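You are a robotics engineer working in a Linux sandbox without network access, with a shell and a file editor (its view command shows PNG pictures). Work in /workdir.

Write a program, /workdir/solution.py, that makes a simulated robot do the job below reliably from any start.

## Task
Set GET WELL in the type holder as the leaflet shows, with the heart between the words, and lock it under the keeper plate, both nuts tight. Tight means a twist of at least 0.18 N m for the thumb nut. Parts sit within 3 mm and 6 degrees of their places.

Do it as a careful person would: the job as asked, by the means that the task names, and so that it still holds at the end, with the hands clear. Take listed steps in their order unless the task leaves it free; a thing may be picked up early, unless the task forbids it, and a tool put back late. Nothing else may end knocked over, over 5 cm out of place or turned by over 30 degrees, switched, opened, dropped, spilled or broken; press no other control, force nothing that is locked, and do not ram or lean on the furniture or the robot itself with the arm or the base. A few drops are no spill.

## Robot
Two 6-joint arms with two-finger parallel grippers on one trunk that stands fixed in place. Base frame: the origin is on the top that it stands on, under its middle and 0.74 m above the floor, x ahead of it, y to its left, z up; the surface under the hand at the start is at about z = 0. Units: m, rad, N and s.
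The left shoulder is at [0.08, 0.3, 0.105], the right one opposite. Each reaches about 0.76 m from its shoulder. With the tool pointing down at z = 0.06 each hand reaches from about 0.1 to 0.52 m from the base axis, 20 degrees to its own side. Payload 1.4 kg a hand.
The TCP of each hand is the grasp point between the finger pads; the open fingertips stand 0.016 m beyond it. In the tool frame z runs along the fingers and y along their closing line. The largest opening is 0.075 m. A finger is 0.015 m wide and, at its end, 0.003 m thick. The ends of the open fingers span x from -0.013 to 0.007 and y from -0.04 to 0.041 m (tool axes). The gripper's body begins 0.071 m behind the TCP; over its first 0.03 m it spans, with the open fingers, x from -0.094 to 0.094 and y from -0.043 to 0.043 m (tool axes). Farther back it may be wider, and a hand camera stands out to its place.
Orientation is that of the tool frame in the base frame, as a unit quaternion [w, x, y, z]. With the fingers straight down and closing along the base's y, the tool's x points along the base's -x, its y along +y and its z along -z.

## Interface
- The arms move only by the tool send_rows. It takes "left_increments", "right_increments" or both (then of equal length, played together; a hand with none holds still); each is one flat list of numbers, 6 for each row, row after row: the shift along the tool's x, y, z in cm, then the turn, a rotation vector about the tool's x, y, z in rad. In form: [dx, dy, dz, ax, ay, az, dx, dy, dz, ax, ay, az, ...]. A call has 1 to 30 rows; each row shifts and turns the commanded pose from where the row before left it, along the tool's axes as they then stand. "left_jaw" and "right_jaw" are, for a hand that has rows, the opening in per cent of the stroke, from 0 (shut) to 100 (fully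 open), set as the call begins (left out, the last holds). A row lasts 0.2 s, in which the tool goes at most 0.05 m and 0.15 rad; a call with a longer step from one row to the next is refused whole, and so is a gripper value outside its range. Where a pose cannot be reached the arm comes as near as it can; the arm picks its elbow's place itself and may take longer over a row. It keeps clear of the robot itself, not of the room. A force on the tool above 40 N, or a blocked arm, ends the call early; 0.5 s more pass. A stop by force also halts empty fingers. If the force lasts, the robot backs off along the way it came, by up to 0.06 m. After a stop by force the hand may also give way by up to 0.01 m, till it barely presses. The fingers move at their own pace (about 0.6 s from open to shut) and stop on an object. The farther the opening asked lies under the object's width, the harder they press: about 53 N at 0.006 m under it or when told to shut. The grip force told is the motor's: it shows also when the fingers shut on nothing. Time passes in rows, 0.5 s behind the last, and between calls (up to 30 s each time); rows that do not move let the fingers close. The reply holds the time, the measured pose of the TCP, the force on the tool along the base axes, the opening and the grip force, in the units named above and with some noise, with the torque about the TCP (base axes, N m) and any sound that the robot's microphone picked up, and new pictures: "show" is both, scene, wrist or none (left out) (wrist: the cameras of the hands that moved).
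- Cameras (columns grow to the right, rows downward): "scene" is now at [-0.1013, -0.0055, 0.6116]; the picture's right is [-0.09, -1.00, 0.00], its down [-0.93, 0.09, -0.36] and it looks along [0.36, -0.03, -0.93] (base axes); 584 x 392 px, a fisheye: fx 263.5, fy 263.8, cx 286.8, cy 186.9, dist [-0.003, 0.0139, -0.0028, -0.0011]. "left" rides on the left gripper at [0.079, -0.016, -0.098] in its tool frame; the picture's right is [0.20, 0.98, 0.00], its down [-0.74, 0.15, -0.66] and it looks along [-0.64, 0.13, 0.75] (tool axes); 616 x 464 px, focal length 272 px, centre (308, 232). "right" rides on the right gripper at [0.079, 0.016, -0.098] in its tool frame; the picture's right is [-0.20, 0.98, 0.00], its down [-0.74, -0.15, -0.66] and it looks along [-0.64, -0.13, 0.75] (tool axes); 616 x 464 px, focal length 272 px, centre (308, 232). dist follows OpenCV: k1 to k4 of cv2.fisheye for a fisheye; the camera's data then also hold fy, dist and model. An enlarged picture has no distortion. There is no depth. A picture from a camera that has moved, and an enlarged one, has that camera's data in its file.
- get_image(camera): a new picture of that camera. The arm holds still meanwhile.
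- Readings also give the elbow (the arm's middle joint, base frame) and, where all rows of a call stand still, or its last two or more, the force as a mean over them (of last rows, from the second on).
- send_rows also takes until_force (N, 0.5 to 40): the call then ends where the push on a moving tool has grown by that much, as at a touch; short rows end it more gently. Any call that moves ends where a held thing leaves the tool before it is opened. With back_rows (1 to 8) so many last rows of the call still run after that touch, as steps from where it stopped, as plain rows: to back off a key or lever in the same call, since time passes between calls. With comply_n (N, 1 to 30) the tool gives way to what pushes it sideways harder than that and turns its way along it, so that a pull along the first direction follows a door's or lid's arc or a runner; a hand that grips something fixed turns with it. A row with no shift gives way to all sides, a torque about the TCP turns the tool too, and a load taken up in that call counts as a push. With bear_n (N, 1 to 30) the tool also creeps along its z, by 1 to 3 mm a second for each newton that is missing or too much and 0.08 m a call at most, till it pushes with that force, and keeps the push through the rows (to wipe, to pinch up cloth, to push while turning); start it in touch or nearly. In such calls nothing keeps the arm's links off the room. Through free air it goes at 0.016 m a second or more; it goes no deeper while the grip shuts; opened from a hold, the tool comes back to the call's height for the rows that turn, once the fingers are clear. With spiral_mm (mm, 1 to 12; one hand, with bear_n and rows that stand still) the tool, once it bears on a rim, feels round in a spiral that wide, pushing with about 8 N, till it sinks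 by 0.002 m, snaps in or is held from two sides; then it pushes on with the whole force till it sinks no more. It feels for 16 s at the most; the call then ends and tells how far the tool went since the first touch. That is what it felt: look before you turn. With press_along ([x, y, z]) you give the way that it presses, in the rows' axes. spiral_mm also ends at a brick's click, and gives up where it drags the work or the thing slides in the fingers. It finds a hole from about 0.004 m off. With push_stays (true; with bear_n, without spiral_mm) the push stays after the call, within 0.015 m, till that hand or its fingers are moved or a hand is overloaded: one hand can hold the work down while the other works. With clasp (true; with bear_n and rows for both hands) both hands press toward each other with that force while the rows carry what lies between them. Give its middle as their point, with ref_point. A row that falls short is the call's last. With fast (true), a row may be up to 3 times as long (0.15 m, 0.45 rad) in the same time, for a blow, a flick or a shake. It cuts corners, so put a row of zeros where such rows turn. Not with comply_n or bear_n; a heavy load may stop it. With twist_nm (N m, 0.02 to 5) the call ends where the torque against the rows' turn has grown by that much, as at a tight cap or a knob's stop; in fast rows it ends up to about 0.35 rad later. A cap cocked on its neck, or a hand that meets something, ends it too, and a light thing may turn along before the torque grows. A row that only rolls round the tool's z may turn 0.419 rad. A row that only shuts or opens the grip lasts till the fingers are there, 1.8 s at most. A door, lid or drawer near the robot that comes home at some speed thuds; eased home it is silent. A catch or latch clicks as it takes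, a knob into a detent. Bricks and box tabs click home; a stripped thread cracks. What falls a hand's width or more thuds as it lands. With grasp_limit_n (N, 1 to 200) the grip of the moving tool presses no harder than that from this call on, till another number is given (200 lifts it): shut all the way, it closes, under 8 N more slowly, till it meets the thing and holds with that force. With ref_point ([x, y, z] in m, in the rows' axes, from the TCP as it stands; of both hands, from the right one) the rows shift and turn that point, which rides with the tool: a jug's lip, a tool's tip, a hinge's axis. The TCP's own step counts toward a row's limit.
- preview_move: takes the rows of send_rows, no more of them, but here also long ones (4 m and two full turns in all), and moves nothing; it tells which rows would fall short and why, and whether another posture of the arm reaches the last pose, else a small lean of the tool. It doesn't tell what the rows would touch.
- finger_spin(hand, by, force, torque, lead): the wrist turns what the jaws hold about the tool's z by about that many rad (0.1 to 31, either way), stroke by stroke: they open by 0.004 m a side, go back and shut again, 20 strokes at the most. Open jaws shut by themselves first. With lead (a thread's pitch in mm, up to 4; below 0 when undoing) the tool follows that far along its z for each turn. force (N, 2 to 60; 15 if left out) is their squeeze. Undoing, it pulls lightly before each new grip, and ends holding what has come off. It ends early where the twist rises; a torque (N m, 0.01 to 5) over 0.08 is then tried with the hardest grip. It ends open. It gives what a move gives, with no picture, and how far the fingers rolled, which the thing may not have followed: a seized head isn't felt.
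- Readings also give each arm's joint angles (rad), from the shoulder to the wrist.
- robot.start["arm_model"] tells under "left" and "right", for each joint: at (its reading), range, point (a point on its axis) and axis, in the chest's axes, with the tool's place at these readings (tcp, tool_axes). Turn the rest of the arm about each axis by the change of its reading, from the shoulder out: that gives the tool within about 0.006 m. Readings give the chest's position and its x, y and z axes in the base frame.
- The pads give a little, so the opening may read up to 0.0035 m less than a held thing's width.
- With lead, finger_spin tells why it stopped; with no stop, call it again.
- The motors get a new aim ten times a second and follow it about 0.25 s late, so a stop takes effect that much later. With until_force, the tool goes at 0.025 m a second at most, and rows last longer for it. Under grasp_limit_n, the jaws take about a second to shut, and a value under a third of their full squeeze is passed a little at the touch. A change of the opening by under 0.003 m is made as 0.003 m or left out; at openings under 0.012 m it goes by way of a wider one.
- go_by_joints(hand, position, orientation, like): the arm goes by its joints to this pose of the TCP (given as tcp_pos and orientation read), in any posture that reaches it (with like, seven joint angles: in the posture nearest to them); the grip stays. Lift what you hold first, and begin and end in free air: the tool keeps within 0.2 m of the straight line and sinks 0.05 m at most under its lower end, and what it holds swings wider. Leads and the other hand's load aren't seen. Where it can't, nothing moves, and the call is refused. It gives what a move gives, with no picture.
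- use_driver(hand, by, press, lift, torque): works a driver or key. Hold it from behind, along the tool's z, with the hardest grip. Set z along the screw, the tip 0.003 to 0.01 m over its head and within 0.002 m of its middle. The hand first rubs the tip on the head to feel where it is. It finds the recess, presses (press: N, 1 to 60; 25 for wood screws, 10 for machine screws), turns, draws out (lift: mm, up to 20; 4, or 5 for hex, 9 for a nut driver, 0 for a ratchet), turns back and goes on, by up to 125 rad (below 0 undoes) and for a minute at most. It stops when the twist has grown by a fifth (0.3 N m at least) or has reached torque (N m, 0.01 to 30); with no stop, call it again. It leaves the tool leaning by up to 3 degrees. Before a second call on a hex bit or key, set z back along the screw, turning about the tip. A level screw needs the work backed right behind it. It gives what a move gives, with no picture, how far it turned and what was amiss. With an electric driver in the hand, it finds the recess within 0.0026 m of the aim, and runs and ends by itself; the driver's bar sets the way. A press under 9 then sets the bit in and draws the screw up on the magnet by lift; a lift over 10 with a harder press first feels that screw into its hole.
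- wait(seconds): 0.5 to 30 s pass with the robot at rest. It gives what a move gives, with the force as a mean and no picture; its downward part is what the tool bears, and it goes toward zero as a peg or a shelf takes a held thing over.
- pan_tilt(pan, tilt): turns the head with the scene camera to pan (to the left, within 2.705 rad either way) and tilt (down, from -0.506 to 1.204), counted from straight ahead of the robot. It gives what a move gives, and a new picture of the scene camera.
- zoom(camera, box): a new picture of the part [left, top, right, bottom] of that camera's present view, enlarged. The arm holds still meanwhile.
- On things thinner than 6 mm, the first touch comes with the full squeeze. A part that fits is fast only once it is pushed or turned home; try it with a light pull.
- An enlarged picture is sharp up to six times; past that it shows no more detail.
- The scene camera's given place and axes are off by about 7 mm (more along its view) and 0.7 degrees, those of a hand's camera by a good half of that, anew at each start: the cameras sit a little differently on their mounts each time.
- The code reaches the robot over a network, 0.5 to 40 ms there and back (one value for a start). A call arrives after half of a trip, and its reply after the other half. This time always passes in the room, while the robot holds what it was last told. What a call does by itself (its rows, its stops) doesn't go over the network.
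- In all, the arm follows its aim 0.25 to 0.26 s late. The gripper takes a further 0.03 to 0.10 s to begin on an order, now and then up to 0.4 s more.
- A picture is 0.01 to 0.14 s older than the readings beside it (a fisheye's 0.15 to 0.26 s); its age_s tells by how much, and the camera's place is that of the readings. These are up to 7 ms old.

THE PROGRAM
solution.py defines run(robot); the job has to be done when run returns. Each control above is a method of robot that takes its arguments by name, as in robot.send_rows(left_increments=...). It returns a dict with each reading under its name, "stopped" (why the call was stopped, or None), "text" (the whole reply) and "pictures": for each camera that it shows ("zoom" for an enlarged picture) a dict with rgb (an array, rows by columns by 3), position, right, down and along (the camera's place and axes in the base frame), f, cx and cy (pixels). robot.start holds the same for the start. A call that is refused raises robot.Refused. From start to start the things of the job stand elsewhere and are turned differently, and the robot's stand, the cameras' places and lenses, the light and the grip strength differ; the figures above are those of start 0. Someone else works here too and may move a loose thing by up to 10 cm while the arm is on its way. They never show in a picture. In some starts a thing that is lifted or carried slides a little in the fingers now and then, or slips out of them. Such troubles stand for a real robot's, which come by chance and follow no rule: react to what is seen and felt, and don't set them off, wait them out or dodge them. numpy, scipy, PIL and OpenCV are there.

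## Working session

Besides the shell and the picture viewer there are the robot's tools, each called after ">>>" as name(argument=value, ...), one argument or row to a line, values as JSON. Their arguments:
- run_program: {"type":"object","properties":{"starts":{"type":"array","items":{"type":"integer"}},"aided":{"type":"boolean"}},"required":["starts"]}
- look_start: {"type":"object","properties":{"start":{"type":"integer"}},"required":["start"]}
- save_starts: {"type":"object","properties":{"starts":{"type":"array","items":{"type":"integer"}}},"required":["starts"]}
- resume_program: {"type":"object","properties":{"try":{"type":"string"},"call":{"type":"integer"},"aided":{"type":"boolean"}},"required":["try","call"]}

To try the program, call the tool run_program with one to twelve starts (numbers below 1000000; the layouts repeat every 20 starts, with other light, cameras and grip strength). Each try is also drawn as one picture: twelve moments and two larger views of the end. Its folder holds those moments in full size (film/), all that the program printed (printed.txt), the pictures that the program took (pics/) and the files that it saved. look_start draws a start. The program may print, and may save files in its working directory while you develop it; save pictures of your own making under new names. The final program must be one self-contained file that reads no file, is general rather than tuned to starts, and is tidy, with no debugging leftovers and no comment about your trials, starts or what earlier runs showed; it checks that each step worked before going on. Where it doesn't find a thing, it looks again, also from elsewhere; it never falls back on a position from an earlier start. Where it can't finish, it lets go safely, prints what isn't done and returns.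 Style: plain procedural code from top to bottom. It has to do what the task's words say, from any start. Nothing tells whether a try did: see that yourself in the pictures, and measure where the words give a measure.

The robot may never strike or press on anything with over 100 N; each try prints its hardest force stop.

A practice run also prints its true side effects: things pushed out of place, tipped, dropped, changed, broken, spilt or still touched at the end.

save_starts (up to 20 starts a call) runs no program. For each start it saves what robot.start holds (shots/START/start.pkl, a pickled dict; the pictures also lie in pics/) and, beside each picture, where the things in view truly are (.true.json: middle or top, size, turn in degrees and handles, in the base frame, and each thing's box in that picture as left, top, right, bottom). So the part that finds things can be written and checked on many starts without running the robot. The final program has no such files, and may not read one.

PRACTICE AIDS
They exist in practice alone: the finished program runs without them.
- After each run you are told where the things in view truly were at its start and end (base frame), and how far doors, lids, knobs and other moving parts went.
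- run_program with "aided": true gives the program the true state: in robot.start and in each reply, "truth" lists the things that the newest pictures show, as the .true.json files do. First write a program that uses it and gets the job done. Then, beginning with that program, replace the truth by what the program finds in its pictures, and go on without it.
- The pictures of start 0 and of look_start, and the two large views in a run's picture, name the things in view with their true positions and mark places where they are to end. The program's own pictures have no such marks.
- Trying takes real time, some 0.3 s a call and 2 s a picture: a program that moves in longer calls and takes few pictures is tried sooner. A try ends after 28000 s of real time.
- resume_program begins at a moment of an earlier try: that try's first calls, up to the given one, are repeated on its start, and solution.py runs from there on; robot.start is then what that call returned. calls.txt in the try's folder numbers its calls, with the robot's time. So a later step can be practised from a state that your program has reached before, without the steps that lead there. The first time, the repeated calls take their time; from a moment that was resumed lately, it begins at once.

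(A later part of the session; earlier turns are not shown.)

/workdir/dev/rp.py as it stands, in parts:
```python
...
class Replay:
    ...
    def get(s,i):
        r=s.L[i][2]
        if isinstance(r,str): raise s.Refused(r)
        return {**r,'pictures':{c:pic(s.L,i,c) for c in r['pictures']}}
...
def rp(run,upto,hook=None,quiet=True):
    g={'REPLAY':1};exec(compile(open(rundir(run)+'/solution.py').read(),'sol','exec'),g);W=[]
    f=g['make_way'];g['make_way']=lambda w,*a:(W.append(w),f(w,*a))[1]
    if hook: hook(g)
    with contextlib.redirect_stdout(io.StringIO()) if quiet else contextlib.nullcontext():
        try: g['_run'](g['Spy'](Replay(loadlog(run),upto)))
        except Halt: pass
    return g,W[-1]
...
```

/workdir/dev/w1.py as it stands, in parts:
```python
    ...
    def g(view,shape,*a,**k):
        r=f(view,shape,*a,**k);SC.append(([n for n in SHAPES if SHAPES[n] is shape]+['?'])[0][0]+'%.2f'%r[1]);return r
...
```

```bash
cd /workdir && nproc && free -g | head -2 && cat src/e_arm.py && cat dev/x8.py dev/x9.py dev/c3.py
```

```text
2
               total        used        free      shared  buff/cache   available
Mem:               3           0           3           0           0           3
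# ---------------------------------------------------------------- the arms

ARM_BASES = {"right": np.array([60.0, -300, 0]), "left": np.array([60.0, 300, 0])}
SHOULDER_AT, UPPER_ARM, FOREARM, WRIST = np.array([20.0, 0, 105]), 264.0, np.array([245.0, 0, 60]), 74.0
TOOL_OFFSET = np.array([44.0, 0, 166.2])
JOINT_LOW, JOINT_HIGH = np.array([[-2.4, -1.4, 0.52, -1.47, -1.45, -1.98], [2.4, 1.9, 2.95, 1.47, 1.45, 1.98]])
JOINT_FRICTION = np.array([6, 15, 14, 10, 10, 11]) * 1e-3
STROKE, TRAVEL_HEIGHT, LOAD_HEIGHT = 75.0, 95.0, 58.0
HAND_BODY = box(42, 60, -130, -66) - X * 28
HAND_POINTS = box(25, 20, 0, 0)[::2] + Z * FINGERTIP


def tool_at(arm, joints):
    """The tool's pose for swing, shoulder, elbow, wrist pitch, wrist side and roll."""
    swing, shoulder, elbow, pitch, side, roll = joints
    return (shift(arm["base"]) @ turn(Z * swing) @ shift(SHOULDER_AT) @ turn(Y * shoulder) @ shift(Z * UPPER_ARM)
            @ turn(Y * (elbow - np.pi / 2)) @ shift(FOREARM) @ turn(Y * (pitch - np.pi / 2)) @ shift(-Z * WRIST)
            @ turn(X * side) @ turn(Z * roll) @ DOWNWARD @ shift(TOOL_OFFSET))


def polar(arm, pose):
    """A tool pose as swing, the wrist's distance from the arm's base, the tool's height, lean, side lean and roll."""
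    wrist = apply(pose, -TOOL_OFFSET) - arm["base"]
    swing = np.arctan2(wrist[1], wrist[0])
    axes = turn(-Z * swing) @ pose @ DOWNWARD
    return np.array([swing, length(wrist[:2]), pose[2, 3], np.arctan2(axes[0, 2], axes[2, 2]),
                     -np.arcsin(np.clip(axes[1, 2], -1, 1)), np.arctan2(axes[1, 0], axes[1, 1])])


def from_polar(arm, place):
    swing, distance, height, lean, side, roll = place
    pose = (shift(arm["base"]) @ turn(Z * swing) @ shift(X * distance) @ turn(Y * lean) @ turn(X * side)
            @ turn(Z * roll) @ DOWNWARD @ shift(TOOL_OFFSET))
    pose[2, 3] = height
    return pose


def joints_for(arm, pose):
    """The joint angles for a tool pose; beyond its reach the arm comes out stretched."""
    swing, distance, _, lean, side, roll = polar(arm, pose)
    ahead = distance - SHOULDER_AT[0] + WRIST * np.sin(lean)
    up = apply(pose, -TOOL_OFFSET)[2] - SHOULDER_AT[2] + WRIST * np.cos(lean)
    span, forearm = np.hypot(ahead, up), length(FOREARM)
    at_shoulder = np.arccos(np.clip((UPPER_ARM ** 2 + span ** 2 - forearm ** 2) / (2 * UPPER_ARM * span), -1, 1))
    at_elbow = np.arccos(np.clip((UPPER_ARM ** 2 + forearm ** 2 - span ** 2) / (2 * UPPER_ARM * forearm), -1, 1))
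    shoulder, elbow = np.arctan2(ahead, up) - at_shoulder, np.pi - at_elbow + np.arctan2(FOREARM[2], FOREARM[0])
    return np.array([swing, shoulder, elbow, lean + np.pi - shoulder - elbow, side, roll])


def joint_room(arm, pose):
    """How far the tightest joint is from its limit at a pose."""
    joints = joints_for(arm, pose) - arm["offsets"]
    return min((joints - JOINT_LOW).min(), (JOINT_HIGH - joints).min())


def read_pose(reading, name):
    w, x, y, z = reading[name + "_orientation"]
    pose = shift(1000 * np.array(reading[name + "_tcp_pos"]))
    pose[:3, :3] = Rotation.from_quat([x, y, z, w]).as_matrix()
    return pose


def make_arm(robot, name):
    """An arm's state. Its joints truly stand at their readings plus errors, and trail their aims by lag."""
    tool, view = read_pose(robot.start, name), make_view(robot.start["pictures"][name])
    lens = {"f": view["f"], "centre": view["centre"], "size": np.array(view["rgb"].shape[1::-1])}
    return {"robot": robot, "name": name, "base": ARM_BASES[name], "reading": robot.start, "command": tool,
            "mount": inverse(tool) @ view["pose"], "lens": lens, "grid": None,
            "offsets": np.zeros(6), "errors": np.zeros(6), "lag": np.array([-JOINT_FRICTION, JOINT_FRICTION]),
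            "in_step": False, "parked": False, "load": None, "failed": []}


def joints_now(arm):
    return joints_for(arm, read_pose(arm["reading"], arm["name"]))


def tool_now(arm):
    return tool_at(arm, joints_now(arm) + arm["errors"])


def gap_now(arm):
    return 1000 * arm["reading"][arm["name"] + "_finger_gap"]


def rows_through(start, poses, longest=45.0, widest=0.14):
    """The rows that lead the commanded pose from start through the poses."""
    rows = []
    for pose in poses:
        step = difference(pose, start)
        count = int(max(length(step[:3]) / longest, length(step[3:]) / widest)) + 1
        for _ in range(count):
            rows.append(np.r_[step[:3] @ start[:3, :3] / 10, step[3:] @ start[:3, :3]] / count)
            start = nudged(start, step / count)
    return np.array(rows).reshape(-1, 6)


def send(arm, aims, rest=2, gap=None, **options):
    """Runs the arm through joint aims and lets it rest for some rows; raises if it does not get through."""
    name, poses = arm["name"], [tool_at(arm, aim) for aim in aims]
    rows = np.vstack([rows_through(arm["command"], poses), np.zeros((rest, 6))])
    if gap is not None:
        options[name + "_jaw"] = float(np.clip(100 * gap / STROKE, 0, 100))
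    arm["parked"] = False
    for part in np.array_split(rows, (len(rows) + 29) // 30):
        arm["reading"] = arm["robot"].send_rows(**{name + "_increments": part.ravel().tolist()}, **options)
        trouble = arm["reading"]["stopped"] or ("out of reach" if "out of reach" in arm["reading"]["text"] else None)
        if trouble:
            arm["command"], arm["in_step"] = read_pose(arm["reading"], name), False
            raise RuntimeError(f"the {name} arm stopped: {trouble}")
    arm["command"] = poses[-1] if poses else arm["command"]


def get_in_step(arm):
    """Makes the commanded pose known again, by a move that sets it outright. Needs free air."""
    name, reading = arm["name"], arm["reading"]
    arm["command"] = read_pose(reading, name)
    arm["reading"] = arm["robot"].go_by_joints(hand=name, position=reading[name + "_tcp_pos"],
                                               orientation=reading[name + "_orientation"],
                                               like=reading[name + "_joint angles"])
    arm["in_step"] = True


def follow(arm, poses, share=1.0, learn=True, **options):
    """Moves the tool through the poses, aiming each joint ahead by as much as its friction holds it back."""
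    before, aim = joints_now(arm), joints_for(arm, arm["command"])
    middle, half = arm["lag"].mean(0), (arm["lag"][1] - arm["lag"][0]) / 2
    aims, reached, ways = [], before, np.zeros(6)
    for pose in poses:
        goal = joints_for(arm, pose) - arm["errors"]
        moving = np.abs(goal - reached) > 0.001
        ways = np.where(moving, np.sign(goal - reached), ways)
        aim, reached = np.where(moving, goal + middle + share * half * ways, aim), np.where(moving, goal, reached)
        aims.append(aim)
    send(arm, aims, **options)
    if learn:
        after = joints_now(arm)
        for side, way in enumerate((-1, 1)):
            stuck = way * (after - before) < 0.0015
            known = (ways == way) & (~stuck | (way * (aim - after - arm["lag"][side]) > 0))
            arm["lag"][side] += known * np.where(stuck, 1.0, 0.6) * (aim - after - arm["lag"][side])
        width = np.clip(arm["lag"][1] - arm["lag"][0], 0.8 * JOINT_FRICTION, 3.5 * JOINT_FRICTION)
        arm["lag"] = np.clip(arm["lag"].mean(0), -0.04, 0.04) + np.outer([-0.5, 0.5], width)


def line(start, end, step=15.0):
    way = difference(end, start)
    count = int(max(length(way[:3]) / step, length(way[3:]) / 0.08)) + 1
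    return [nudged(start, way * k / count) for k in range(1, count + 1)]


def farthest(pose, other, points):
    """The most that any of the points differs between two poses."""
    return length(apply(pose, points) - apply(other, points)).max()


def least_correction(arm, target, points):
    """The tool's pose after the smallest turn of the joints that brings its points about to their target."""
    joints = joints_now(arm) + arm["errors"]
    here = apply(tool_at(arm, joints), points).ravel()
    slopes = np.array([apply(tool_at(arm, joints + step), points).ravel() - here for step in 1e-4 * np.eye(6)]) / 1e-4
    damping = len(points) * np.diag([25.0, 25, 25, 12, 12, 4]) ** 2
    return tool_at(arm, joints + np.linalg.solve(slopes @ slopes.T + damping, slopes @ (apply(target, points).ravel() - here)))


def move_to(arm, target, within=1.0, points=HAND_POINTS, **options):
    """Moves the tool straight through free air, and corrects it till the points of the tool are within bounds."""
    follow(arm, line(tool_now(arm), target), 0.8, **options)
    for count in range(4):
        if farthest(tool_now(arm), target, points) < within:
            break
        if count and farthest(tool_now(arm), target, points) > 8:
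            raise RuntimeError(f"something is in the way of the {arm['name']} hand")
        follow(arm, [least_correction(arm, target, points)])


def press_to(arm, target):
    """Moves the tool slowly toward a pose that it may not reach for what it meets."""
    follow(arm, line(tool_now(arm), target, 2.5), 0.8, learn=False)


def come_down(arm, target, height):
    """Lowers the tool onto a pose from a height above it.

    Each joint arrives from the same side every time, so that its play and friction repeat themselves.
    """
    above, here = shift(Z * height) @ target, tool_now(arm)
    lifted, top = shift(Z * max(above[2, 3] - here[2, 3], 0)) @ here, joints_for(arm, above)
    aside = tool_at(arm, top + np.where(joints_for(arm, target) < top - 0.0005, 0.008, -0.008))
    follow(arm, 2 * [lifted] + line(lifted, aside) + 2 * [aside] + 3 * [above] + line(above, target, 2.5), learn=False)


def route(arm, start, end):
    """Tool poses from start to end, with the hand and its load clear above the things and well away from the arm's own base."""
    first, last, load = polar(arm, start), polar(arm, end), arm["load"]
    height = max(first[2], last[2], TRAVEL_HEIGHT)
    corners = [first, np.r_[first[:2], height, first[3:]], np.r_[first[0], max(first[1], 230), height, first[3:]],
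               np.r_[last[0], max(last[1], 230), height, last[3:]], np.r_[last[:2], height, last[3:]], last]
    poses = []
    for here, there in zip(corners, corners[1:]):
        way = np.abs(there - here)
        spin = abs((there - here)[[0, 5]].sum()) + way[3] + way[4]
        for share in np.linspace(0, 1, int(np.ceil(max((450 * way[0] + way[1] + way[2]) / 35, spin / 0.11))) + 1)[1:]:
            place = here + share * (there - here)
            leaning = (from_polar(arm, place - lean * np.eye(6)[3]) for lean in np.arange(0, place[3] - there[3] + 0.6, 0.03))
            pose = next((pose for pose in leaning if joint_room(arm, pose) >= 0), from_polar(arm, place))
            if load is not None and way[2] == 0:
                pose[2, 3] += max(LOAD_HEIGHT - apply(pose @ load["held"], CORNERS[load["kind"]])[:, 2].min(), 0)
            poses.append(pose)
    return poses + [end]


def clear_of_itself(arm, targets, margin=10):
    """Asks the robot whether the arm can travel to a pose and on through further ones, with a margin toward its own base."""
    way, inward = route(arm, tool_now(arm), targets[0]), shift(margin * unit((arm["base"] - targets[-1][:3, 3]) * [1, 1, 0]))
    poses = way[::-len(way) // 20][::-1] + [inward @ target for target in targets] + targets[-1:]
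    aims = [tool_at(arm, joints_for(arm, pose) - arm["errors"]) for pose in poses]
    rows = rows_through(arm["command"], aims, np.inf, np.inf)
    reply = arm["robot"].preview_move(**{arm["name"] + "_increments": rows.ravel().tolist()})
    return "fall short" not in reply["text"]


def travel(arm, target, **options):
    arm["errors"] = arm["offsets"]
    follow(arm, route(arm, tool_now(arm), target), 0.8, **options)


def park(arm):
    """Swings the arm aside, away from the other one."""
    travel(arm, from_polar(arm, [1.2 * np.sign(arm["base"][1]), 240, 150, -0.1, 0, 0]))
    arm["parked"] = True


def set_gap(arm, gap, **options):
    send(arm, [], rest=4, gap=gap, **options)
    return gap_now(arm)


# ---------------------------------------------------------------- the hand cameras

def look(arm):
    """A picture from the hand's camera. Where the mat's grid shows, it corrects the arm's errors at this place."""
    reply = arm["robot"].get_image(camera=arm["name"])
    view = make_view(reply["pictures"][arm["name"]])
    view["pose"] = tool_now(arm) @ arm["mount"]
    guess = inverse(arm["grid"]) @ view["pose"]
    seen = grid_pose(view, guess)
    if seen is not None:
        seen[:2, 3] = guess[:2, 3] + wrap(seen[:2, 3] - guess[:2, 3], GRID)
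        if length(difference(seen, guess) / [9, 9, 7, 0.05, 0.05, 0.05]) < 1:
            view["pose"] = arm["grid"] @ seen
            arm["errors"] = joints_for(arm, view["pose"] @ inverse(arm["mount"])) - joints_now(arm)
    return view


def look_closely(arm, point, half_width):
    """An enlarged picture from the hand's camera that takes in so much to either side of a point."""
    whole, size = {**arm["lens"], "pose": tool_now(arm) @ arm["mount"]}, arm["lens"]["size"]
    half = size / 2 * np.clip(2 * half_width * whole["f"] / length(point - whole["pose"][:3, 3]) / size[1], 0.17, 1)
    middle = np.clip(project(whole, point), half, size - half)
    reply = arm["robot"].zoom(camera=arm["name"], box=np.round(np.r_[middle - half, middle + half]).astype(int).tolist())
    view = make_view(reply["pictures"]["zoom"])
    view["pose"] = whole["pose"]
    return view


def hand_solids(arm):
    return [apply(tool_now(arm), corners) for corners in finger_shape(gap_now(arm))["solids"] + [HAND_BODY]]


def find_fingers(arm):
    """Corrects the camera's place on the hand by where it sees the open fingers; says whether it saw them."""
    view = {**look_closely(arm, apply(tool_now(arm), Z * 2), 42), "pose": arm["mount"]}
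    spread = [6, 6, 6, 0.002, 0.002, 0.002]
    pose, score = search_edges(view, finger_shape(gap_now(arm)), np.eye(4), spread, lattice(1.5, 12, 12, 12), tries=12)
    if score > 0.6:
        arm["mount"] = inverse(pose) @ arm["mount"]
    return score > 0.6


def fit_arm(arm, sightings):
    """Finds the joints' offsets, the camera's turn on its mount and the grid's place from sightings of the grid."""
    def unpack(values):
        return np.r_[0, values[:5]], turn(values[5:8]) @ arm["mount"], standing(*values[8:10], 0, values[10])

    def gaps(values):
        offsets, mount, grid = unpack(values)
        return np.array([difference(inverse(grid) @ tool_at(arm, joints + offsets) @ mount, seen)
                         for joints, seen in sightings])

    def misfit(values, sideways):
        found = gaps(values)
        found[:, :2] = sideways * wrap(found[:, :2], GRID)
        doubts = [0.015, 0.015, 0.025, 0.03, 0.035, 0.006, 0.006, 0.006]
        return np.r_[(found / [1.3, 1.3, 1, 0.006, 0.006, 0.006]).ravel(), values[:8] / doubts]

    def solve(values, sideways):
        return least_squares(misfit, values, args=(sideways,), loss="soft_l1", x_scale="jac", max_nfev=12)

    level, fits = solve(np.zeros(11), 0).x, []
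    for roll in np.arange(-0.09, 0.1, 0.03):
        values = level + roll * np.isin(np.arange(11), (4, 10))
        values[8:10] += np.angle(np.exp(2j * np.pi * gaps(values)[:, :2] / GRID).sum(0)) * GRID / (2 * np.pi)
        fits.append(solve(values, 1))
    arm["offsets"], arm["mount"], arm["grid"] = unpack(min(fits, key=lambda fit: fit.cost).x)
    arm["errors"] = arm["offsets"]


def calibrate(arm):
    """Learns how far the arm and its camera truly are from their readings, by looking at the mat from several poses."""
    inward = -np.sign(arm["base"][1])
    places = [(0.3, 330, 115, 0, 0, 0.3), (0.5, 400, 110, -0.3, 0, -0.9), (0.85, 390, 110, -0.1, 0, 0),
              (0.9, 290, 115, 0, 0.25, 0.7), (0.6, 330, 110, 0, 0, 1.5), (0.35, 240, 130, -0.1, -0.2, 0.8),
              (0.75, 240, 110, 0, 0, -0.3), (0.7, 350, 150, -0.3, 0, 0.6), (1.0, 350, 105, 0, 0, -0.8),
              (0.15, 300, 120, 0, 0, 1.0)]
    sightings, fingers = [], False
    for place in places:
        travel(arm, from_polar(arm, np.array(place) * [inward, 1, 1, 1, inward, inward]), gap=STROKE)
        fingers = fingers or find_fingers(arm)
        view = make_view(arm["robot"].get_image(camera=arm["name"])["pictures"][arm["name"]])
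        seen = grid_pose(view, tool_now(arm) @ arm["mount"])
        sightings += [] if seen is None else [(joints_now(arm), seen)]
        if fingers and len(sightings) >= 7:
            break
    if not fingers or len(sightings) < 4:
        raise RuntimeError(f"the {arm['name']} camera does not show its fingers and the mat's grid")
    fit_arm(arm, sightings)


SCEN=[(0,25,60,0.03,0),(10,0,60,0,0.1),(0,90,60,0.1,0),(-8,10,45,0.1,0.12),(0,40,60,0,0)]
def experiment(robot):
    global set_in,steps
    w=thaw(robot);orig=set_in;old=steps;steps=lambda:old()[:17]
    def fake(world,arm,seat):
        if SCEN:
            dx,dy,h,yaw,pitch=s=SCEN.pop(0)
            travel(arm,world['holder']['pose']@shift([dx,dy,h])@turn(Z*yaw)@turn(Y*pitch)@shift(-seat[:3,3])@seat@inverse(arm['load']['held']))
            set_gap(arm,50);set_gap(arm,0);say('======== DROP',s)
            raise RuntimeError('dropped')
        return orig(world,arm,seat)
    set_in=fake
    try: work(w);print('DONE')
    except LookupError as e: print('FAILED',e)
    leave(w)
def experiment(robot):
    w=thaw(robot)
    try: work(w);print('DONE')
    except LookupError as e: print('FAILED',e)
    leave(w)
from dv import *
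run,h,a,b=sys.argv[1],sys.argv[2],int(sys.argv[3]),int(sys.argv[4])
L=loadlog(run)
for j in range(a,b+1):
    r=L[j][2]
    if isinstance(r,dict) and 'time' in r: print(j,L[j][0][:4],len(L[j][1].get(h+'_increments',[]))//6,{k:v for k,v in L[j][1].items() if 'incr' not in k and L[j][0]=='send_rows'},np.delete(r[h+'_joint angles'],2),(1000*np.array(r[h+'_tcp_pos'])).round(1),r[h+'_finger_gap'],r[h+'_gripper_force'],r[h+'_force'],r[h+'_ft_torque'],(r.get('stopped') or '')[:70],[l for l in r['text'].split('\n') if 'out of reach' in l] or '')
    else: print(j,L[j][0],r['text'][:200] if L[j][0]=='preview_move' else '')
```

```bash
cd /workdir/dev && python3 c3.py 030_start62 right 1155 1176 | cut -c1-230; python3 c3.py 030_start62 right 1719 1734 | cut -c1-230; cat shim.py | head -70
```

```text
1155 zoom 
1156 send 6 {} [ 0.897  0.368  1.419  1.283  1.562 -0.843] [306.3 -41.7 115.2] 0.0172 56.9 [-0.5, -0.9, -1.1] [-0.03, -0.01, -0.01]  
1157 preview_move every row is in reach
1158 send 16 {} [ 0.515 -0.061  2.108  1.096  1.566 -0.059] [ 239.2 -200.7   69.1] 0.0172 57.8 [1.0, 0.7, 0.4] [-0.02, 0.02, 0.02]  
1159 get_image 
1160 zoom 
1161 send 5 {} [ 0.499 -0.002  2.187  0.977  1.566 -0.063] [ 241.3 -203.4   37.6] 0.0172 56.6 [-0.8, 0.5, 5.6] [0.02, -0.03, -0.02]  
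1162 send 3 {} [ 0.499 -0.003  2.187  0.974  1.573 -0.066] [ 242.8 -203.9   37.7] 0.0172 57.0 [-1.0, 1.1, 0.7] [0.0, 0.02, 0.0]  
1163 send 5 {} [ 0.492 -0.051  2.068  1.129  1.587 -0.08 ] [ 246.6 -207.    76.9] 0.0172 57.1 [0.0, 0.0, -1.7] [0.03, 0.01, 0.0]  
1164 preview_move every row is in reach
1165 send 12 {} [ 0.024 -0.117  2.124  1.127  1.573 -0.017] [ 254.2 -296.4   77.4] 0.0172 57.4 [-0.4, 0.7, 0.7] [-0.02, 0.03, 0.0]  
1166 get_image 
1167 zoom 
1168 send 5 {} [ 0.024 -0.047  2.231  0.962  1.58  -0.017] [ 257.6 -297.1   37. ] 0.0172 56.8 [-0.2, 1.2, 4.1] [-0.05, 0.0, 0.02]  
1169 send 3 {} [ 0.03  -0.066  2.229  0.963  1.604 -0.017] [ 259.2 -300.2   40.5] 0.0172 56.7 [-0.2, 0.2, -0.9] [-0.02, 0.05, -0.01]  
1170 send 3 {} [ 0.031 -0.054  2.229  0.963  1.6   -0.017] [ 258.5 -299.7   38.5] 0.0172 56.7 [-0.9, 0.2, -0.5] [0.01, 0.06, 0.01]  
1171 send 3 {} [ 0.031 -0.07   2.229  0.963  1.6   -0.017] [ 259.7 -299.7   41.2] 0.0172 57.0 [0.4, -0.3, -1.6] [0.0, 0.02, 0.01]  
1172 send 3 {} [ 0.031 -0.068  2.229  0.962  1.6   -0.017] [ 259.8 -299.7   40.9] 0.0172 56.7 [-1.2, -1.2, -1.5] [0.03, 0.05, -0.03]  
1173 send 6 {} [ 0.026 -0.051  2.231  0.942  1.588 -0.033] [ 262.9 -299.    36.9] 0.0172 57.2 [0.4, -0.4, 7.5] [0.06, 0.0, -0.09]  
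1174 send 4 {'right_jaw': 37.333333333333336} [ 0.026 -0.042  2.243  0.929  1.583 -0.033] [ 261.4 -298.3   32.4] 0.0282 0.1 [-0.2, 0.9, 0.5] [-0.04, 0.03, 0.03]  
1175 send 6 {} [ 0.068 -0.113  2.119  1.107  1.578  0.014] [ 260.6 -287.1   77.5] 0.0282 0.0 [-0.2, 0.1, -0.9] [-0.03, -0.02, 0.01]  
1176 preview_move every row is in reach
1719 get_image 
1720 preview_move every row is in reach
1721 send 16 {} [ 0.614 -0.01   2.046  1.11   1.531  1.602] [ 246.5 -107.1   74.3] 0.0172 57.0 [0.6, -0.1, -0.3] [-0.02, 0.0, 0.01]  
1722 get_image 
1723 zoom 
1724 send 5 {} [0.597 0.038 2.145 0.986 1.524 1.592] [ 245.2 -111.5   39.1] 0.0172 56.6 [0.8, -0.3, 7.4] [0.03, -0.02, -0.05]  
1725 send 3 {} [0.597 0.038 2.145 0.99  1.527 1.59 ] [ 245.  -111.9   39.2] 0.0172 56.9 [1.6, 1.7, 3.6] [0.09, -0.02, -0.04]  
1726 send 5 {} [0.614 0.01  2.014 1.145 1.564 1.595] [ 249.3 -111.1   75.6] 0.0172 57.5 [0.5, 0.5, -2.2] [0.03, -0.02, 0.03]  
1727 preview_move every row is in reach
1728 send 14 {} [ 0.152 -0.171  2.217  1.122  1.559  1.681] [ 269.3 -221.7   66.5] 0.0172 57.4 [0.2, -0.2, -0.4] [-0.01, 0.02, 0.0]  
1729 get_image 
1730 zoom 
1731 send 4 {} [ 0.098 -0.119  2.302  0.993  1.506  1.625] [ 270.9 -224.4   38.1] 0.0172 56.7 [-1.3, -1.2, 7.2] [-0.12, 0.01, -0.02]  
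1732 send 3 {} [ 0.108 -0.136  2.302  0.949  1.557  1.625] [ 282.8 -229.4   39.5] 0.0172 56.8 [0.8, -0.2, 0.2] [-0.01, 0.02, 0.0]  
1733 send 5 {} [ 0.155 -0.199  2.19   1.098  1.564  1.66 ] [ 282.5 -219.5   79. ] 0.0172 56.9 [-1.0, -0.7, -1.6] [0.04, 0.03, 0.01]  
1734 preview_move every row is in reach

# ======== dev shim
import lzma as _lz, pickle as _pk, traceback as _tb, time as _time, base64 as _b64
np.set_printoptions(precision=2,suppress=True,linewidth=170)
LOG=[]
class Spy:
    def __init__(s,robot):
        s.r=robot;s.start=robot.start;s.Refused=robot.Refused;s.keep('start',{},robot.start)
    def keep(s,name,kw,r):
        e={k:v for k,v in r.items() if k!='pictures'};e['pictures']={}
        for c,p in r.get('pictures',{}).items():
            e['pictures'][c]={k:v for k,v in p.items() if k!='rgb'}
        LOG.append((name,kw,e))
    def __getattr__(s,name):
        def f(**kw):
            try: r=getattr(s.r,name)(**kw)
            except s.Refused as x: LOG.append((name,kw,str(x)));raise
            s.keep(name,kw,r);return r
        return f
def say(*a): print('[%d]'%(len(LOG)-1),*[round(float(x),2) if isinstance(x,(float,np.floating)) else x for x in a])
def dd(a,b): return (difference(a,b)*[1,1,1,1/DEGREE,1/DEGREE,1/DEGREE]).round(1)
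def ps(p): return '(%.1f %.1f %.1f yaw %.1f tilt %.1f)'%(*p[:3,3],heading(p)/DEGREE,tilt_of(p)/DEGREE)
def watch(name,after):
    f=globals()[name]
    def g(*a,**k):
        n=len(LOG);r=f(*a,**k);after(r,len(LOG)-n,*a,**k);return r
    globals()[name]=g
_run=globals().get('run')
def run(robot):
    t=_time.process_time()
    try: globals().get('experiment',_run)(Spy(robot))
    except Exception: print(_tb.format_exc())
    finally:
        if 'REPLAY' not in globals(): _pk.dump(_lz.compress(_pk.dumps(LOG)),open('log.pkl','wb'))
        print('calls',len(LOG),'cpu %.0f'%(_time.process_time()-t));print('\n'*3000)
def thaw(robot):
    import zlib
    w=_pk.loads(zlib.decompress(_b64.b64decode(STATE)));w['robot']=robot
    for a in w['arms'].values(): a['robot']=robot
    for t in w['things']:
        for i in t.pop('gi',[]): t['grip']=SETTING_GRIPS[t['kind']][i]
    return w
```

```bash
cd /workdir/dev && cat > d4.py <<'E'
from rp import *
out=[]
def hook(g):
    f=g['follow']
    def fo(arm,poses,*a,**k):
        try: return f(arm,poses,*a,**k)
        finally:
            goal=g['joints_for'](arm,poses[-1])-arm['errors']
            out.append((len(g['LOG'])-1,arm['name'],k.get('learn',True),(g['joints_now'](arm)-goal)*1e3,(g['joints_for'](arm,arm['command'])-g['joints_now'](arm))*1e3,arm['lag'].copy()*1e3,arm['errors']*1e3))
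    g['follow']=fo
rp('030_start62',1800,hook)
pickle.dump(out,open('/tmp/fo62.pkl','wb'))
E
time python3 d4.py; python3 - <<'E'
import pickle,numpy as np
np.set_printoptions(precision=0,suppress=True,linewidth=220,formatter={'float':lambda x:'%4.0f'%x})
o=pickle.load(open('/tmp/fo62.pkl','rb'))
for n,a,l,miss,lag,L,e in o:
    if a=='right' and l and (482<n<505 or 810<n<833 or 1156<n<1208 or 1719<n<1734): print(n,'miss',miss,'cmd-now',lag,'lo',L[0],'hi',L[1],'err',e)
E
```

```text
483 miss [   2   -1    1   -4   -3    0] cmd-now [ -11    8   12   -5   -8   -6] lo [ -11  -22  -18   -7  -10   -6] hi [   4   11   13   13    5   12] err [   0   -6    9   -9   -3  -50]
486 miss [   4   -2    4   -3    3   -2] cmd-now [ -13   10    7   -2  -10   -3] lo [ -13  -22  -18   -4  -10   -6] hi [   4   10    9   13    5   12] err [   3  -14   12  -11    2  -50]
489 miss [  -4   -9    7   -2   -3    4] cmd-now [  -8  -14  -26   15   -5    5] lo [ -13  -17  -23   -4  -10   -6] hi [   4   10    9   14    5   12] err [   3  -14   12  -11    2  -50]
491 miss [   1   -7    5   -0   -0    5] cmd-now [   2   -7    1   -2   -6  -10] lo [ -13  -11  -23   -3  -10   -9] hi [   3   10    5   14    5   12] err [   3  -14   12  -11    2  -50]
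494 miss [  -1   -5   -3    4   -1    0] cmd-now [   3   13    5   -5    4   -7] lo [ -13  -11  -23   -4  -10   -8] hi [   3   12    5   14    5   12] err [  -0   -7    9   -8    1  -51]
495 miss [  -2   -2  -10    8   -1    1] cmd-now [   3   12   12  -11    4   -8] lo [ -13  -11  -23   -8  -10   -8] hi [   3   12    9   14    5   12] err [  -0   -7    9   -8    1  -51]
496 miss [   1   -4    6   -4   -1   -0] cmd-now [   2   16    3   -4    6   -7] lo [ -13  -11  -23   -6  -10   -8] hi [   3   16    5   14    6   12] err [  -0   -7    9   -8    1  -51]
498 miss [  -0   -1   -1   -1   -4    1] cmd-now [   1   14    4   -3    8   -6] lo [ -13  -11  -23   -4  -10   -8] hi [   3   15    4   14    8   12] err [  -0   -7    9   -8    1  -51]
499 miss [  -2    2   -3    5   -2   -1] cmd-now [   3   11    7   10    9   -6] lo [ -13  -11  -23   -4  -10   -7] hi [   3   15    7   12    9   12] err [  -0   -7    9   -8    1  -51]
502 miss [  -1    2    2   -4   -0    1] cmd-now [   2  -13  -24   15    9   -8] lo [ -13  -12  -24   -4  -10   -7] hi [   3   15    7   14    9   12] err [  -0   -7    9   -8    1  -51]
504 miss [  -1   -6    3    1    5   -2] cmd-now [   2   18    1   -3  -13   12] lo [ -13  -12  -24   -4  -13   -7] hi [   2   17    7   14    9   12] err [   0   -6    9   -9   -3  -50]
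812 miss [  26   -2   11  -13   -4  -18] cmd-now [ -41   -2   15    2   -5   21] lo [ -28  -28  -18   -4   -7    9] hi [  -7   -2   21   13    9   18] err [   0   -6    9   -9   -3  -50]
815 miss [  15   -6    1   -1    3  -17] cmd-now [ -40    2   16   -2   -7   34] lo [ -31  -28  -18   -3   -7    9] hi [ -10    1   18   13    9   27] err [   5  -11   12   -9    1  -51]
816 miss [   8    4   -2    0    7  -13] cmd-now [ -40   -3   17   -3  -15   40] lo [ -36  -28  -18   -3  -12    9] hi [ -15   -2   18   13    9   40] err [   5  -11   12   -9    1  -51]
817 miss [   8   -2    2   -2   -1   -4] cmd-now [ -43   -0   15   14  -11   44] lo [ -39  -28  -18   -3  -11    9] hi [ -18   -2   18   14    9   43] err [   5  -11   12   -9    1  -51]
820 miss [  -3   -7   -1   -4   -0    3] cmd-now [ -36  -20  -17   18   10   36] lo [ -39  -23  -18   -3  -11    9] hi [ -18   -2   18   17    9   43] err [   5  -11   12   -9    1  -51]
822 miss [   1   -7    2    0   -2   -5] cmd-now [ -38    3  -16   14    9   18] lo [ -39  -23  -17   -3  -11   14] hi [ -18    1   18   15    9   43] err [   5  -11   12   -9    1  -51]
825 miss [  -1   -4   -4    5    1    4] cmd-now [ -36    3   18   -6    8   36] lo [ -37  -23  -17   -5  -11   14] hi [ -18    2   18   15    9   38] err [   7  -14   13  -12   -3  -51]
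826 miss [  -1    2   -2    1    1   -4] cmd-now [ -35   -3   16   -4    7   20] lo [ -37  -23  -17   -4  -11   18] hi [ -18   -1   17   15    9   38] err [   7  -14   13  -12   -3  -51]
828 miss [   5   -5   -3    2    1   -0] cmd-now [ -26    3   17   -5    6   36] lo [ -37  -23  -17   -5  -11   18] hi [ -23    1   17   15    9   37] err [   7  -14   13  -12   -3  -51]
829 miss [  -1   -2    2   -2   -2   -3] cmd-now [ -36    3   15   -2   -9   21] lo [ -36  -23  -17   -3  -10   20] hi [ -23    2   16   15    9   37] err [   7  -14   13  -12   -3  -51]
832 miss [  -3    2   -0   -2   -0    3] cmd-now [ -34  -25  -17   17  -10   19] lo [ -36  -25  -17   -3  -10   20] hi [ -23    2   16   16    9   37] err [   7  -14   13  -12   -3  -51]
1158 miss [  37   17   41  -43    1  -39] cmd-now [ -63  -40   19   32   -8   46] lo [ -42  -61   16   10   -8   21] hi [ -21  -19   37   18    5   30] err [   0   -6    9   -9   -3  -50]
1161 miss [  28   17    3    5    5  -35] cmd-now [ -68  -40   32    6  -12   64] lo [ -50  -55   16    8  -12   21] hi [ -29  -25   34   18    5   51] err [   7  -20   17  -10    1  -51]
1162 miss [  17   10    7   -4   14  -21] cmd-now [ -67  -65    9   10  -26   72] lo [ -50  -60    9    8  -20   21] hi [ -30  -20   34   18    5   59] err [   7  -20   17  -10    1  -51]
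1165 miss [  29  -16   35  -15   -6  -37] cmd-now [ -77   -8   -3   24    8   62] lo [ -50  -60    5   14  -20   33] hi [ -30   -8   16   22    7   47] err [   0   -6    9   -9   -3  -50]
1168 miss [  35    0   19  -11   -5  -39] cmd-now [ -83  -13   -5   25  -13   85] lo [ -50  -60   -2   17  -16   21] hi [ -30  -11   10   25    7   59] err [   5  -17   14   -8    3  -51]
1169 miss [  25  -10   12   -6   -9  -25] cmd-now [ -75  -49  -14   31   -7   84] lo [ -50  -53   -9   17  -10   21] hi [ -30  -11   10   31    7   59] err [   5  -17   14   -8    3  -51]
1170 miss [  21    8    7   -0   -1  -21] cmd-now [ -71  -19  -16   32    8   80] lo [ -50  -53  -16   17  -10   21] hi [ -30  -16   10   32    7   59] err [   5  -17   14   -8    3  -51]
1171 miss [  20  -12   11   -5   -1  -21] cmd-now [ -71  -41  -26   37    8   80] lo [ -50  -46  -26   17  -10   21] hi [ -30  -16   10   37    7   59] err [   5  -17   14   -8    3  -51]
1172 miss [  21   -4    5   -0   -1  -21] cmd-now [ -71  -12  -32   36    9   80] lo [ -50  -46  -32   17  -10   21] hi [ -30  -14   10   37    9   59] err [   5  -17   14   -8    3  -51]
1175 miss [  40  -17   12  -15    5  -46] cmd-now [ -70  -29  -44   52   11   67] lo [ -42  -36  -39   17  -10   35] hi [ -38  -14   10   46    9   45] err [   5  -17   14   -8    3  -51]
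1177 miss [  41  -14   13  -11   -3  -38] cmd-now [ -83   -2  -47   54   10   82] lo [ -50  -36  -42   17  -10   24] hi [ -30   -7    7   51    9   56] err [   5  -17   14   -8    3  -51]
1178 miss [  24    3   -0    2    3  -17] cmd-now [ -74  -10  -41   49  -13   74] lo [ -50  -36  -41   17  -12   21] hi [ -30   -9    7   49    9   59] err [   5  -17   14   -8    3  -51]
1179 miss [  26   -2    1   -0   -5  -19] cmd-now [ -76   -7  -42   48   -7   79] lo [ -50  -36  -42   17   -9   21] hi [ -30   -7    7   49    9   59] err [   5  -17   14   -8    3  -51]
1180 miss [  22   -1   -1   -0    3  -15] cmd-now [ -72   -6  -41   48    7   74] lo [ -50  -36  -41   17   -9   21] hi [ -30   -6    7   49    8   59] err [   5  -17   14   -8    3  -51]
1181 miss [  22    3   -0    2   -1  -15] cmd-now [ -72   -9  -40   48   -8   74] lo [ -50  -36  -41   17   -9   21] hi [ -30   -8    7   48    8   59] err [   5  -17   14   -8    3  -51]
1184 miss [  23    4    6   -7   -5  -11] cmd-now [ -72  -15   -4   28   11   67] lo [ -50  -36  -41   24   -9   21] hi [ -30  -12    1   48    9   59] err [   3  -18   15  -10    8  -51]
1185 miss [  17    3  -14    8    0   -6] cmd-now [ -67  -39  -27   40   -9   66] lo [ -50  -39  -33   24   -9   21] hi [ -30  -12    1   43    9   59] err [   3  -18   15  -10    8  -51]
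1186 miss [  16    1   -2   -0    3   -5] cmd-now [ -66  -13    2   24  -12   64] lo [ -50  -39  -33   24  -12   21] hi [ -30  -13    2   43    9   59] err [   3  -18   15  -10    8  -51]
1187 miss [  16    2   -1    1   -2   -6] cmd-now [ -66  -42    3   23  -10   65] lo [ -50  -42  -33   24  -11   21] hi [ -30  -13    3   43    9   59] err [   3  -18   15  -10    8  -51]
1188 miss [  15   -4    2   -1   -1   -5] cmd-now [ -66  -38    1   25  -10   64] lo [ -50  -39  -33   24  -11   21] hi [ -30  -13    2   43    9   59] err [   3  -18   15  -10    8  -51]
1189 miss [  29   -3    0   -3   -5  -17] cmd-now [ -77  -13   -2   29   12   72] lo [ -50  -39  -33   27  -11   21] hi [ -30  -13   -0   43   11   59] err [   3  -18   15  -10    8  -51]
1190 miss [  18    2   -1    0    3   -6] cmd-now [ -68  -15   -2   43  -14   65] lo [ -50  -39  -33   27  -12   21] hi [ -30  -14   -0   43   11   59] err [   3  -18   15  -10    8  -51]
1191 miss [  18    2   -0    1   -1   -6] cmd-now [ -68  -16   -1   42  -11   65] lo [ -50  -39  -33   27  -12   21] hi [ -30  -14   -0   43   11   59] err [   3  -18   15  -10    8  -51]
1192 miss [  17   -3    5   -0    0   -5] cmd-now [ -67  -36   -6   42  -11   64] lo [ -50  -37  -33   27  -12   21] hi [ -30  -14   -0   43   11   59] err [   3  -18   15  -10    8  -51]
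1193 miss [  16    1    1   -1    1   -4] cmd-now [ -66  -37  -34   29  -11   63] lo [ -50  -37  -34   28  -12   21] hi [ -30  -14   -0   43   11   59] err [   3  -18   15  -10    8  -51]
1195 miss [  25   -4   -0    1   -2  -14] cmd-now [ -73  -13   -4   29   11   69] lo [ -50  -37  -34   29  -12   21] hi [ -30  -13   -2   43   11   59] err [   3  -18   15  -10    8  -51]
1196 miss [  16    2   -0    1    3   -7] cmd-now [ -67  -15   -2   28  -15   66] lo [ -50  -37  -34   28  -13   21] hi [ -30  -14   -2   43   11   59] err [   3  -18   15  -10    8  -51]
1197 miss [  15    1   -0   -2   -1   -6] cmd-now [ -65  -16   -1   30  -12   65] lo [ -50  -37  -34   28  -13   21] hi [ -30  -14   -2   43   11   59] err [   3  -18   15  -10    8  -51]
1198 miss [  14    1    2   -1    0   -5] cmd-now [ -65  -17   -3   44  -13   64] lo [ -50  -37  -34   28  -13   21] hi [ -30  -14   -2   44   11   59] err [   3  -18   15  -10    8  -51]
1199 miss [  13   -1   -3    1    0   -4] cmd-now [ -64  -37  -31   43  -12   63] lo [ -50  -37  -32   28  -13   21] hi [ -30  -14   -2   44   11   59] err [   3  -18   15  -10    8  -51]
1201 miss [  24   -0   -3   -3   -1  -16] cmd-now [ -73  -37   -2   45    9   71] lo [ -50  -37  -32   28  -13   21] hi [ -30  -14   -2   45   10   59] err [   3  -18   15  -10    8  -51]
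1202 miss [  19   -1    2   -4   -2  -10] cmd-now [ -70  -37   -4   49  -11   69] lo [ -50  -37  -32   28  -12   21] hi [ -30  -14   -3   49   10   59] err [   3  -18   15  -10    8  -51]
1203 miss [  17    0   -0    2   -3   -6] cmd-now [ -67  -36  -32   47   -8   65] lo [ -50  -37  -32   28  -10   21] hi [ -30  -14   -3   48   10   59] err [   3  -18   15  -10    8  -51]
1204 miss [  19    3   -5   -1    0   -6] cmd-now [ -69  -39  -27   29   10   65] lo [ -50  -37  -32   29  -10   21] hi [ -30  -14   -3   48   10   59] err [   3  -18   15  -10    8  -51]
1205 miss [  19   -2   -1    2   -1   -7] cmd-now [ -70  -37   -2   46   -9   66] lo [ -50  -37  -32   29   -9   21] hi [ -30  -14   -3   47   10   59] err [   3  -18   15  -10    8  -51]
1207 miss [  -5   -4   12   -2    2    5] cmd-now [ -68  -33  -44   49   -5   64] lo [ -50  -35  -39   29   -9   21] hi [ -30  -14   -3   48   10   59] err [   3  -18   15  -10    8  -51]
1721 miss [  32   52  -15  -37   19  -25] cmd-now [ -77  -61    6   67   13   58] lo [ -50  -20  -19   36    2   36] hi [ -30   -8    0   44   23   44] err [   0   -6    9   -9   -3  -50]
1724 miss [  34   51  -37    6   22  -26] cmd-now [ -82  -70   36   31  -18   70] lo [ -50  -65  -19   33  -15   28] hi [ -30  -13   21   44   20   52] err [  17  -11   12  -10   -7  -62]
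1725 miss [  26   21   -7  -25   30  -22] cmd-now [ -77  -87   28   69  -45   74] lo [ -50  -66  -19   27  -30   21] hi [ -30  -14   28   53    5   59] err [  17  -11   12  -10   -7  -62]
1728 miss [  65    9   54  -40   -9  -73] cmd-now [-113  -28  -31   70   10   97] lo [ -50  -66  -19   36  -28   36] hi [ -30  -14   -7   44    7   44] err [   0   -6    9   -9   -3  -50]
1731 miss [  63    9   12    6   -3  -65] cmd-now [-112  -28  -20   31    6  109] lo [ -50  -62  -23   33  -28   21] hi [ -30  -18  -12   44    7   59] err [  10  -18   15  -11    1  -57]
1732 miss [  52   -5   14  -44  -27  -44] cmd-now [-103  -57  -37   75   -1  103] lo [ -50  -59  -37   33  -12   21] hi [ -30  -18  -12   44    7   59] err [  10  -18   15  -11    1  -57]
real	3m50.161s
user	3m59.737s
sys	0m3.114s
```

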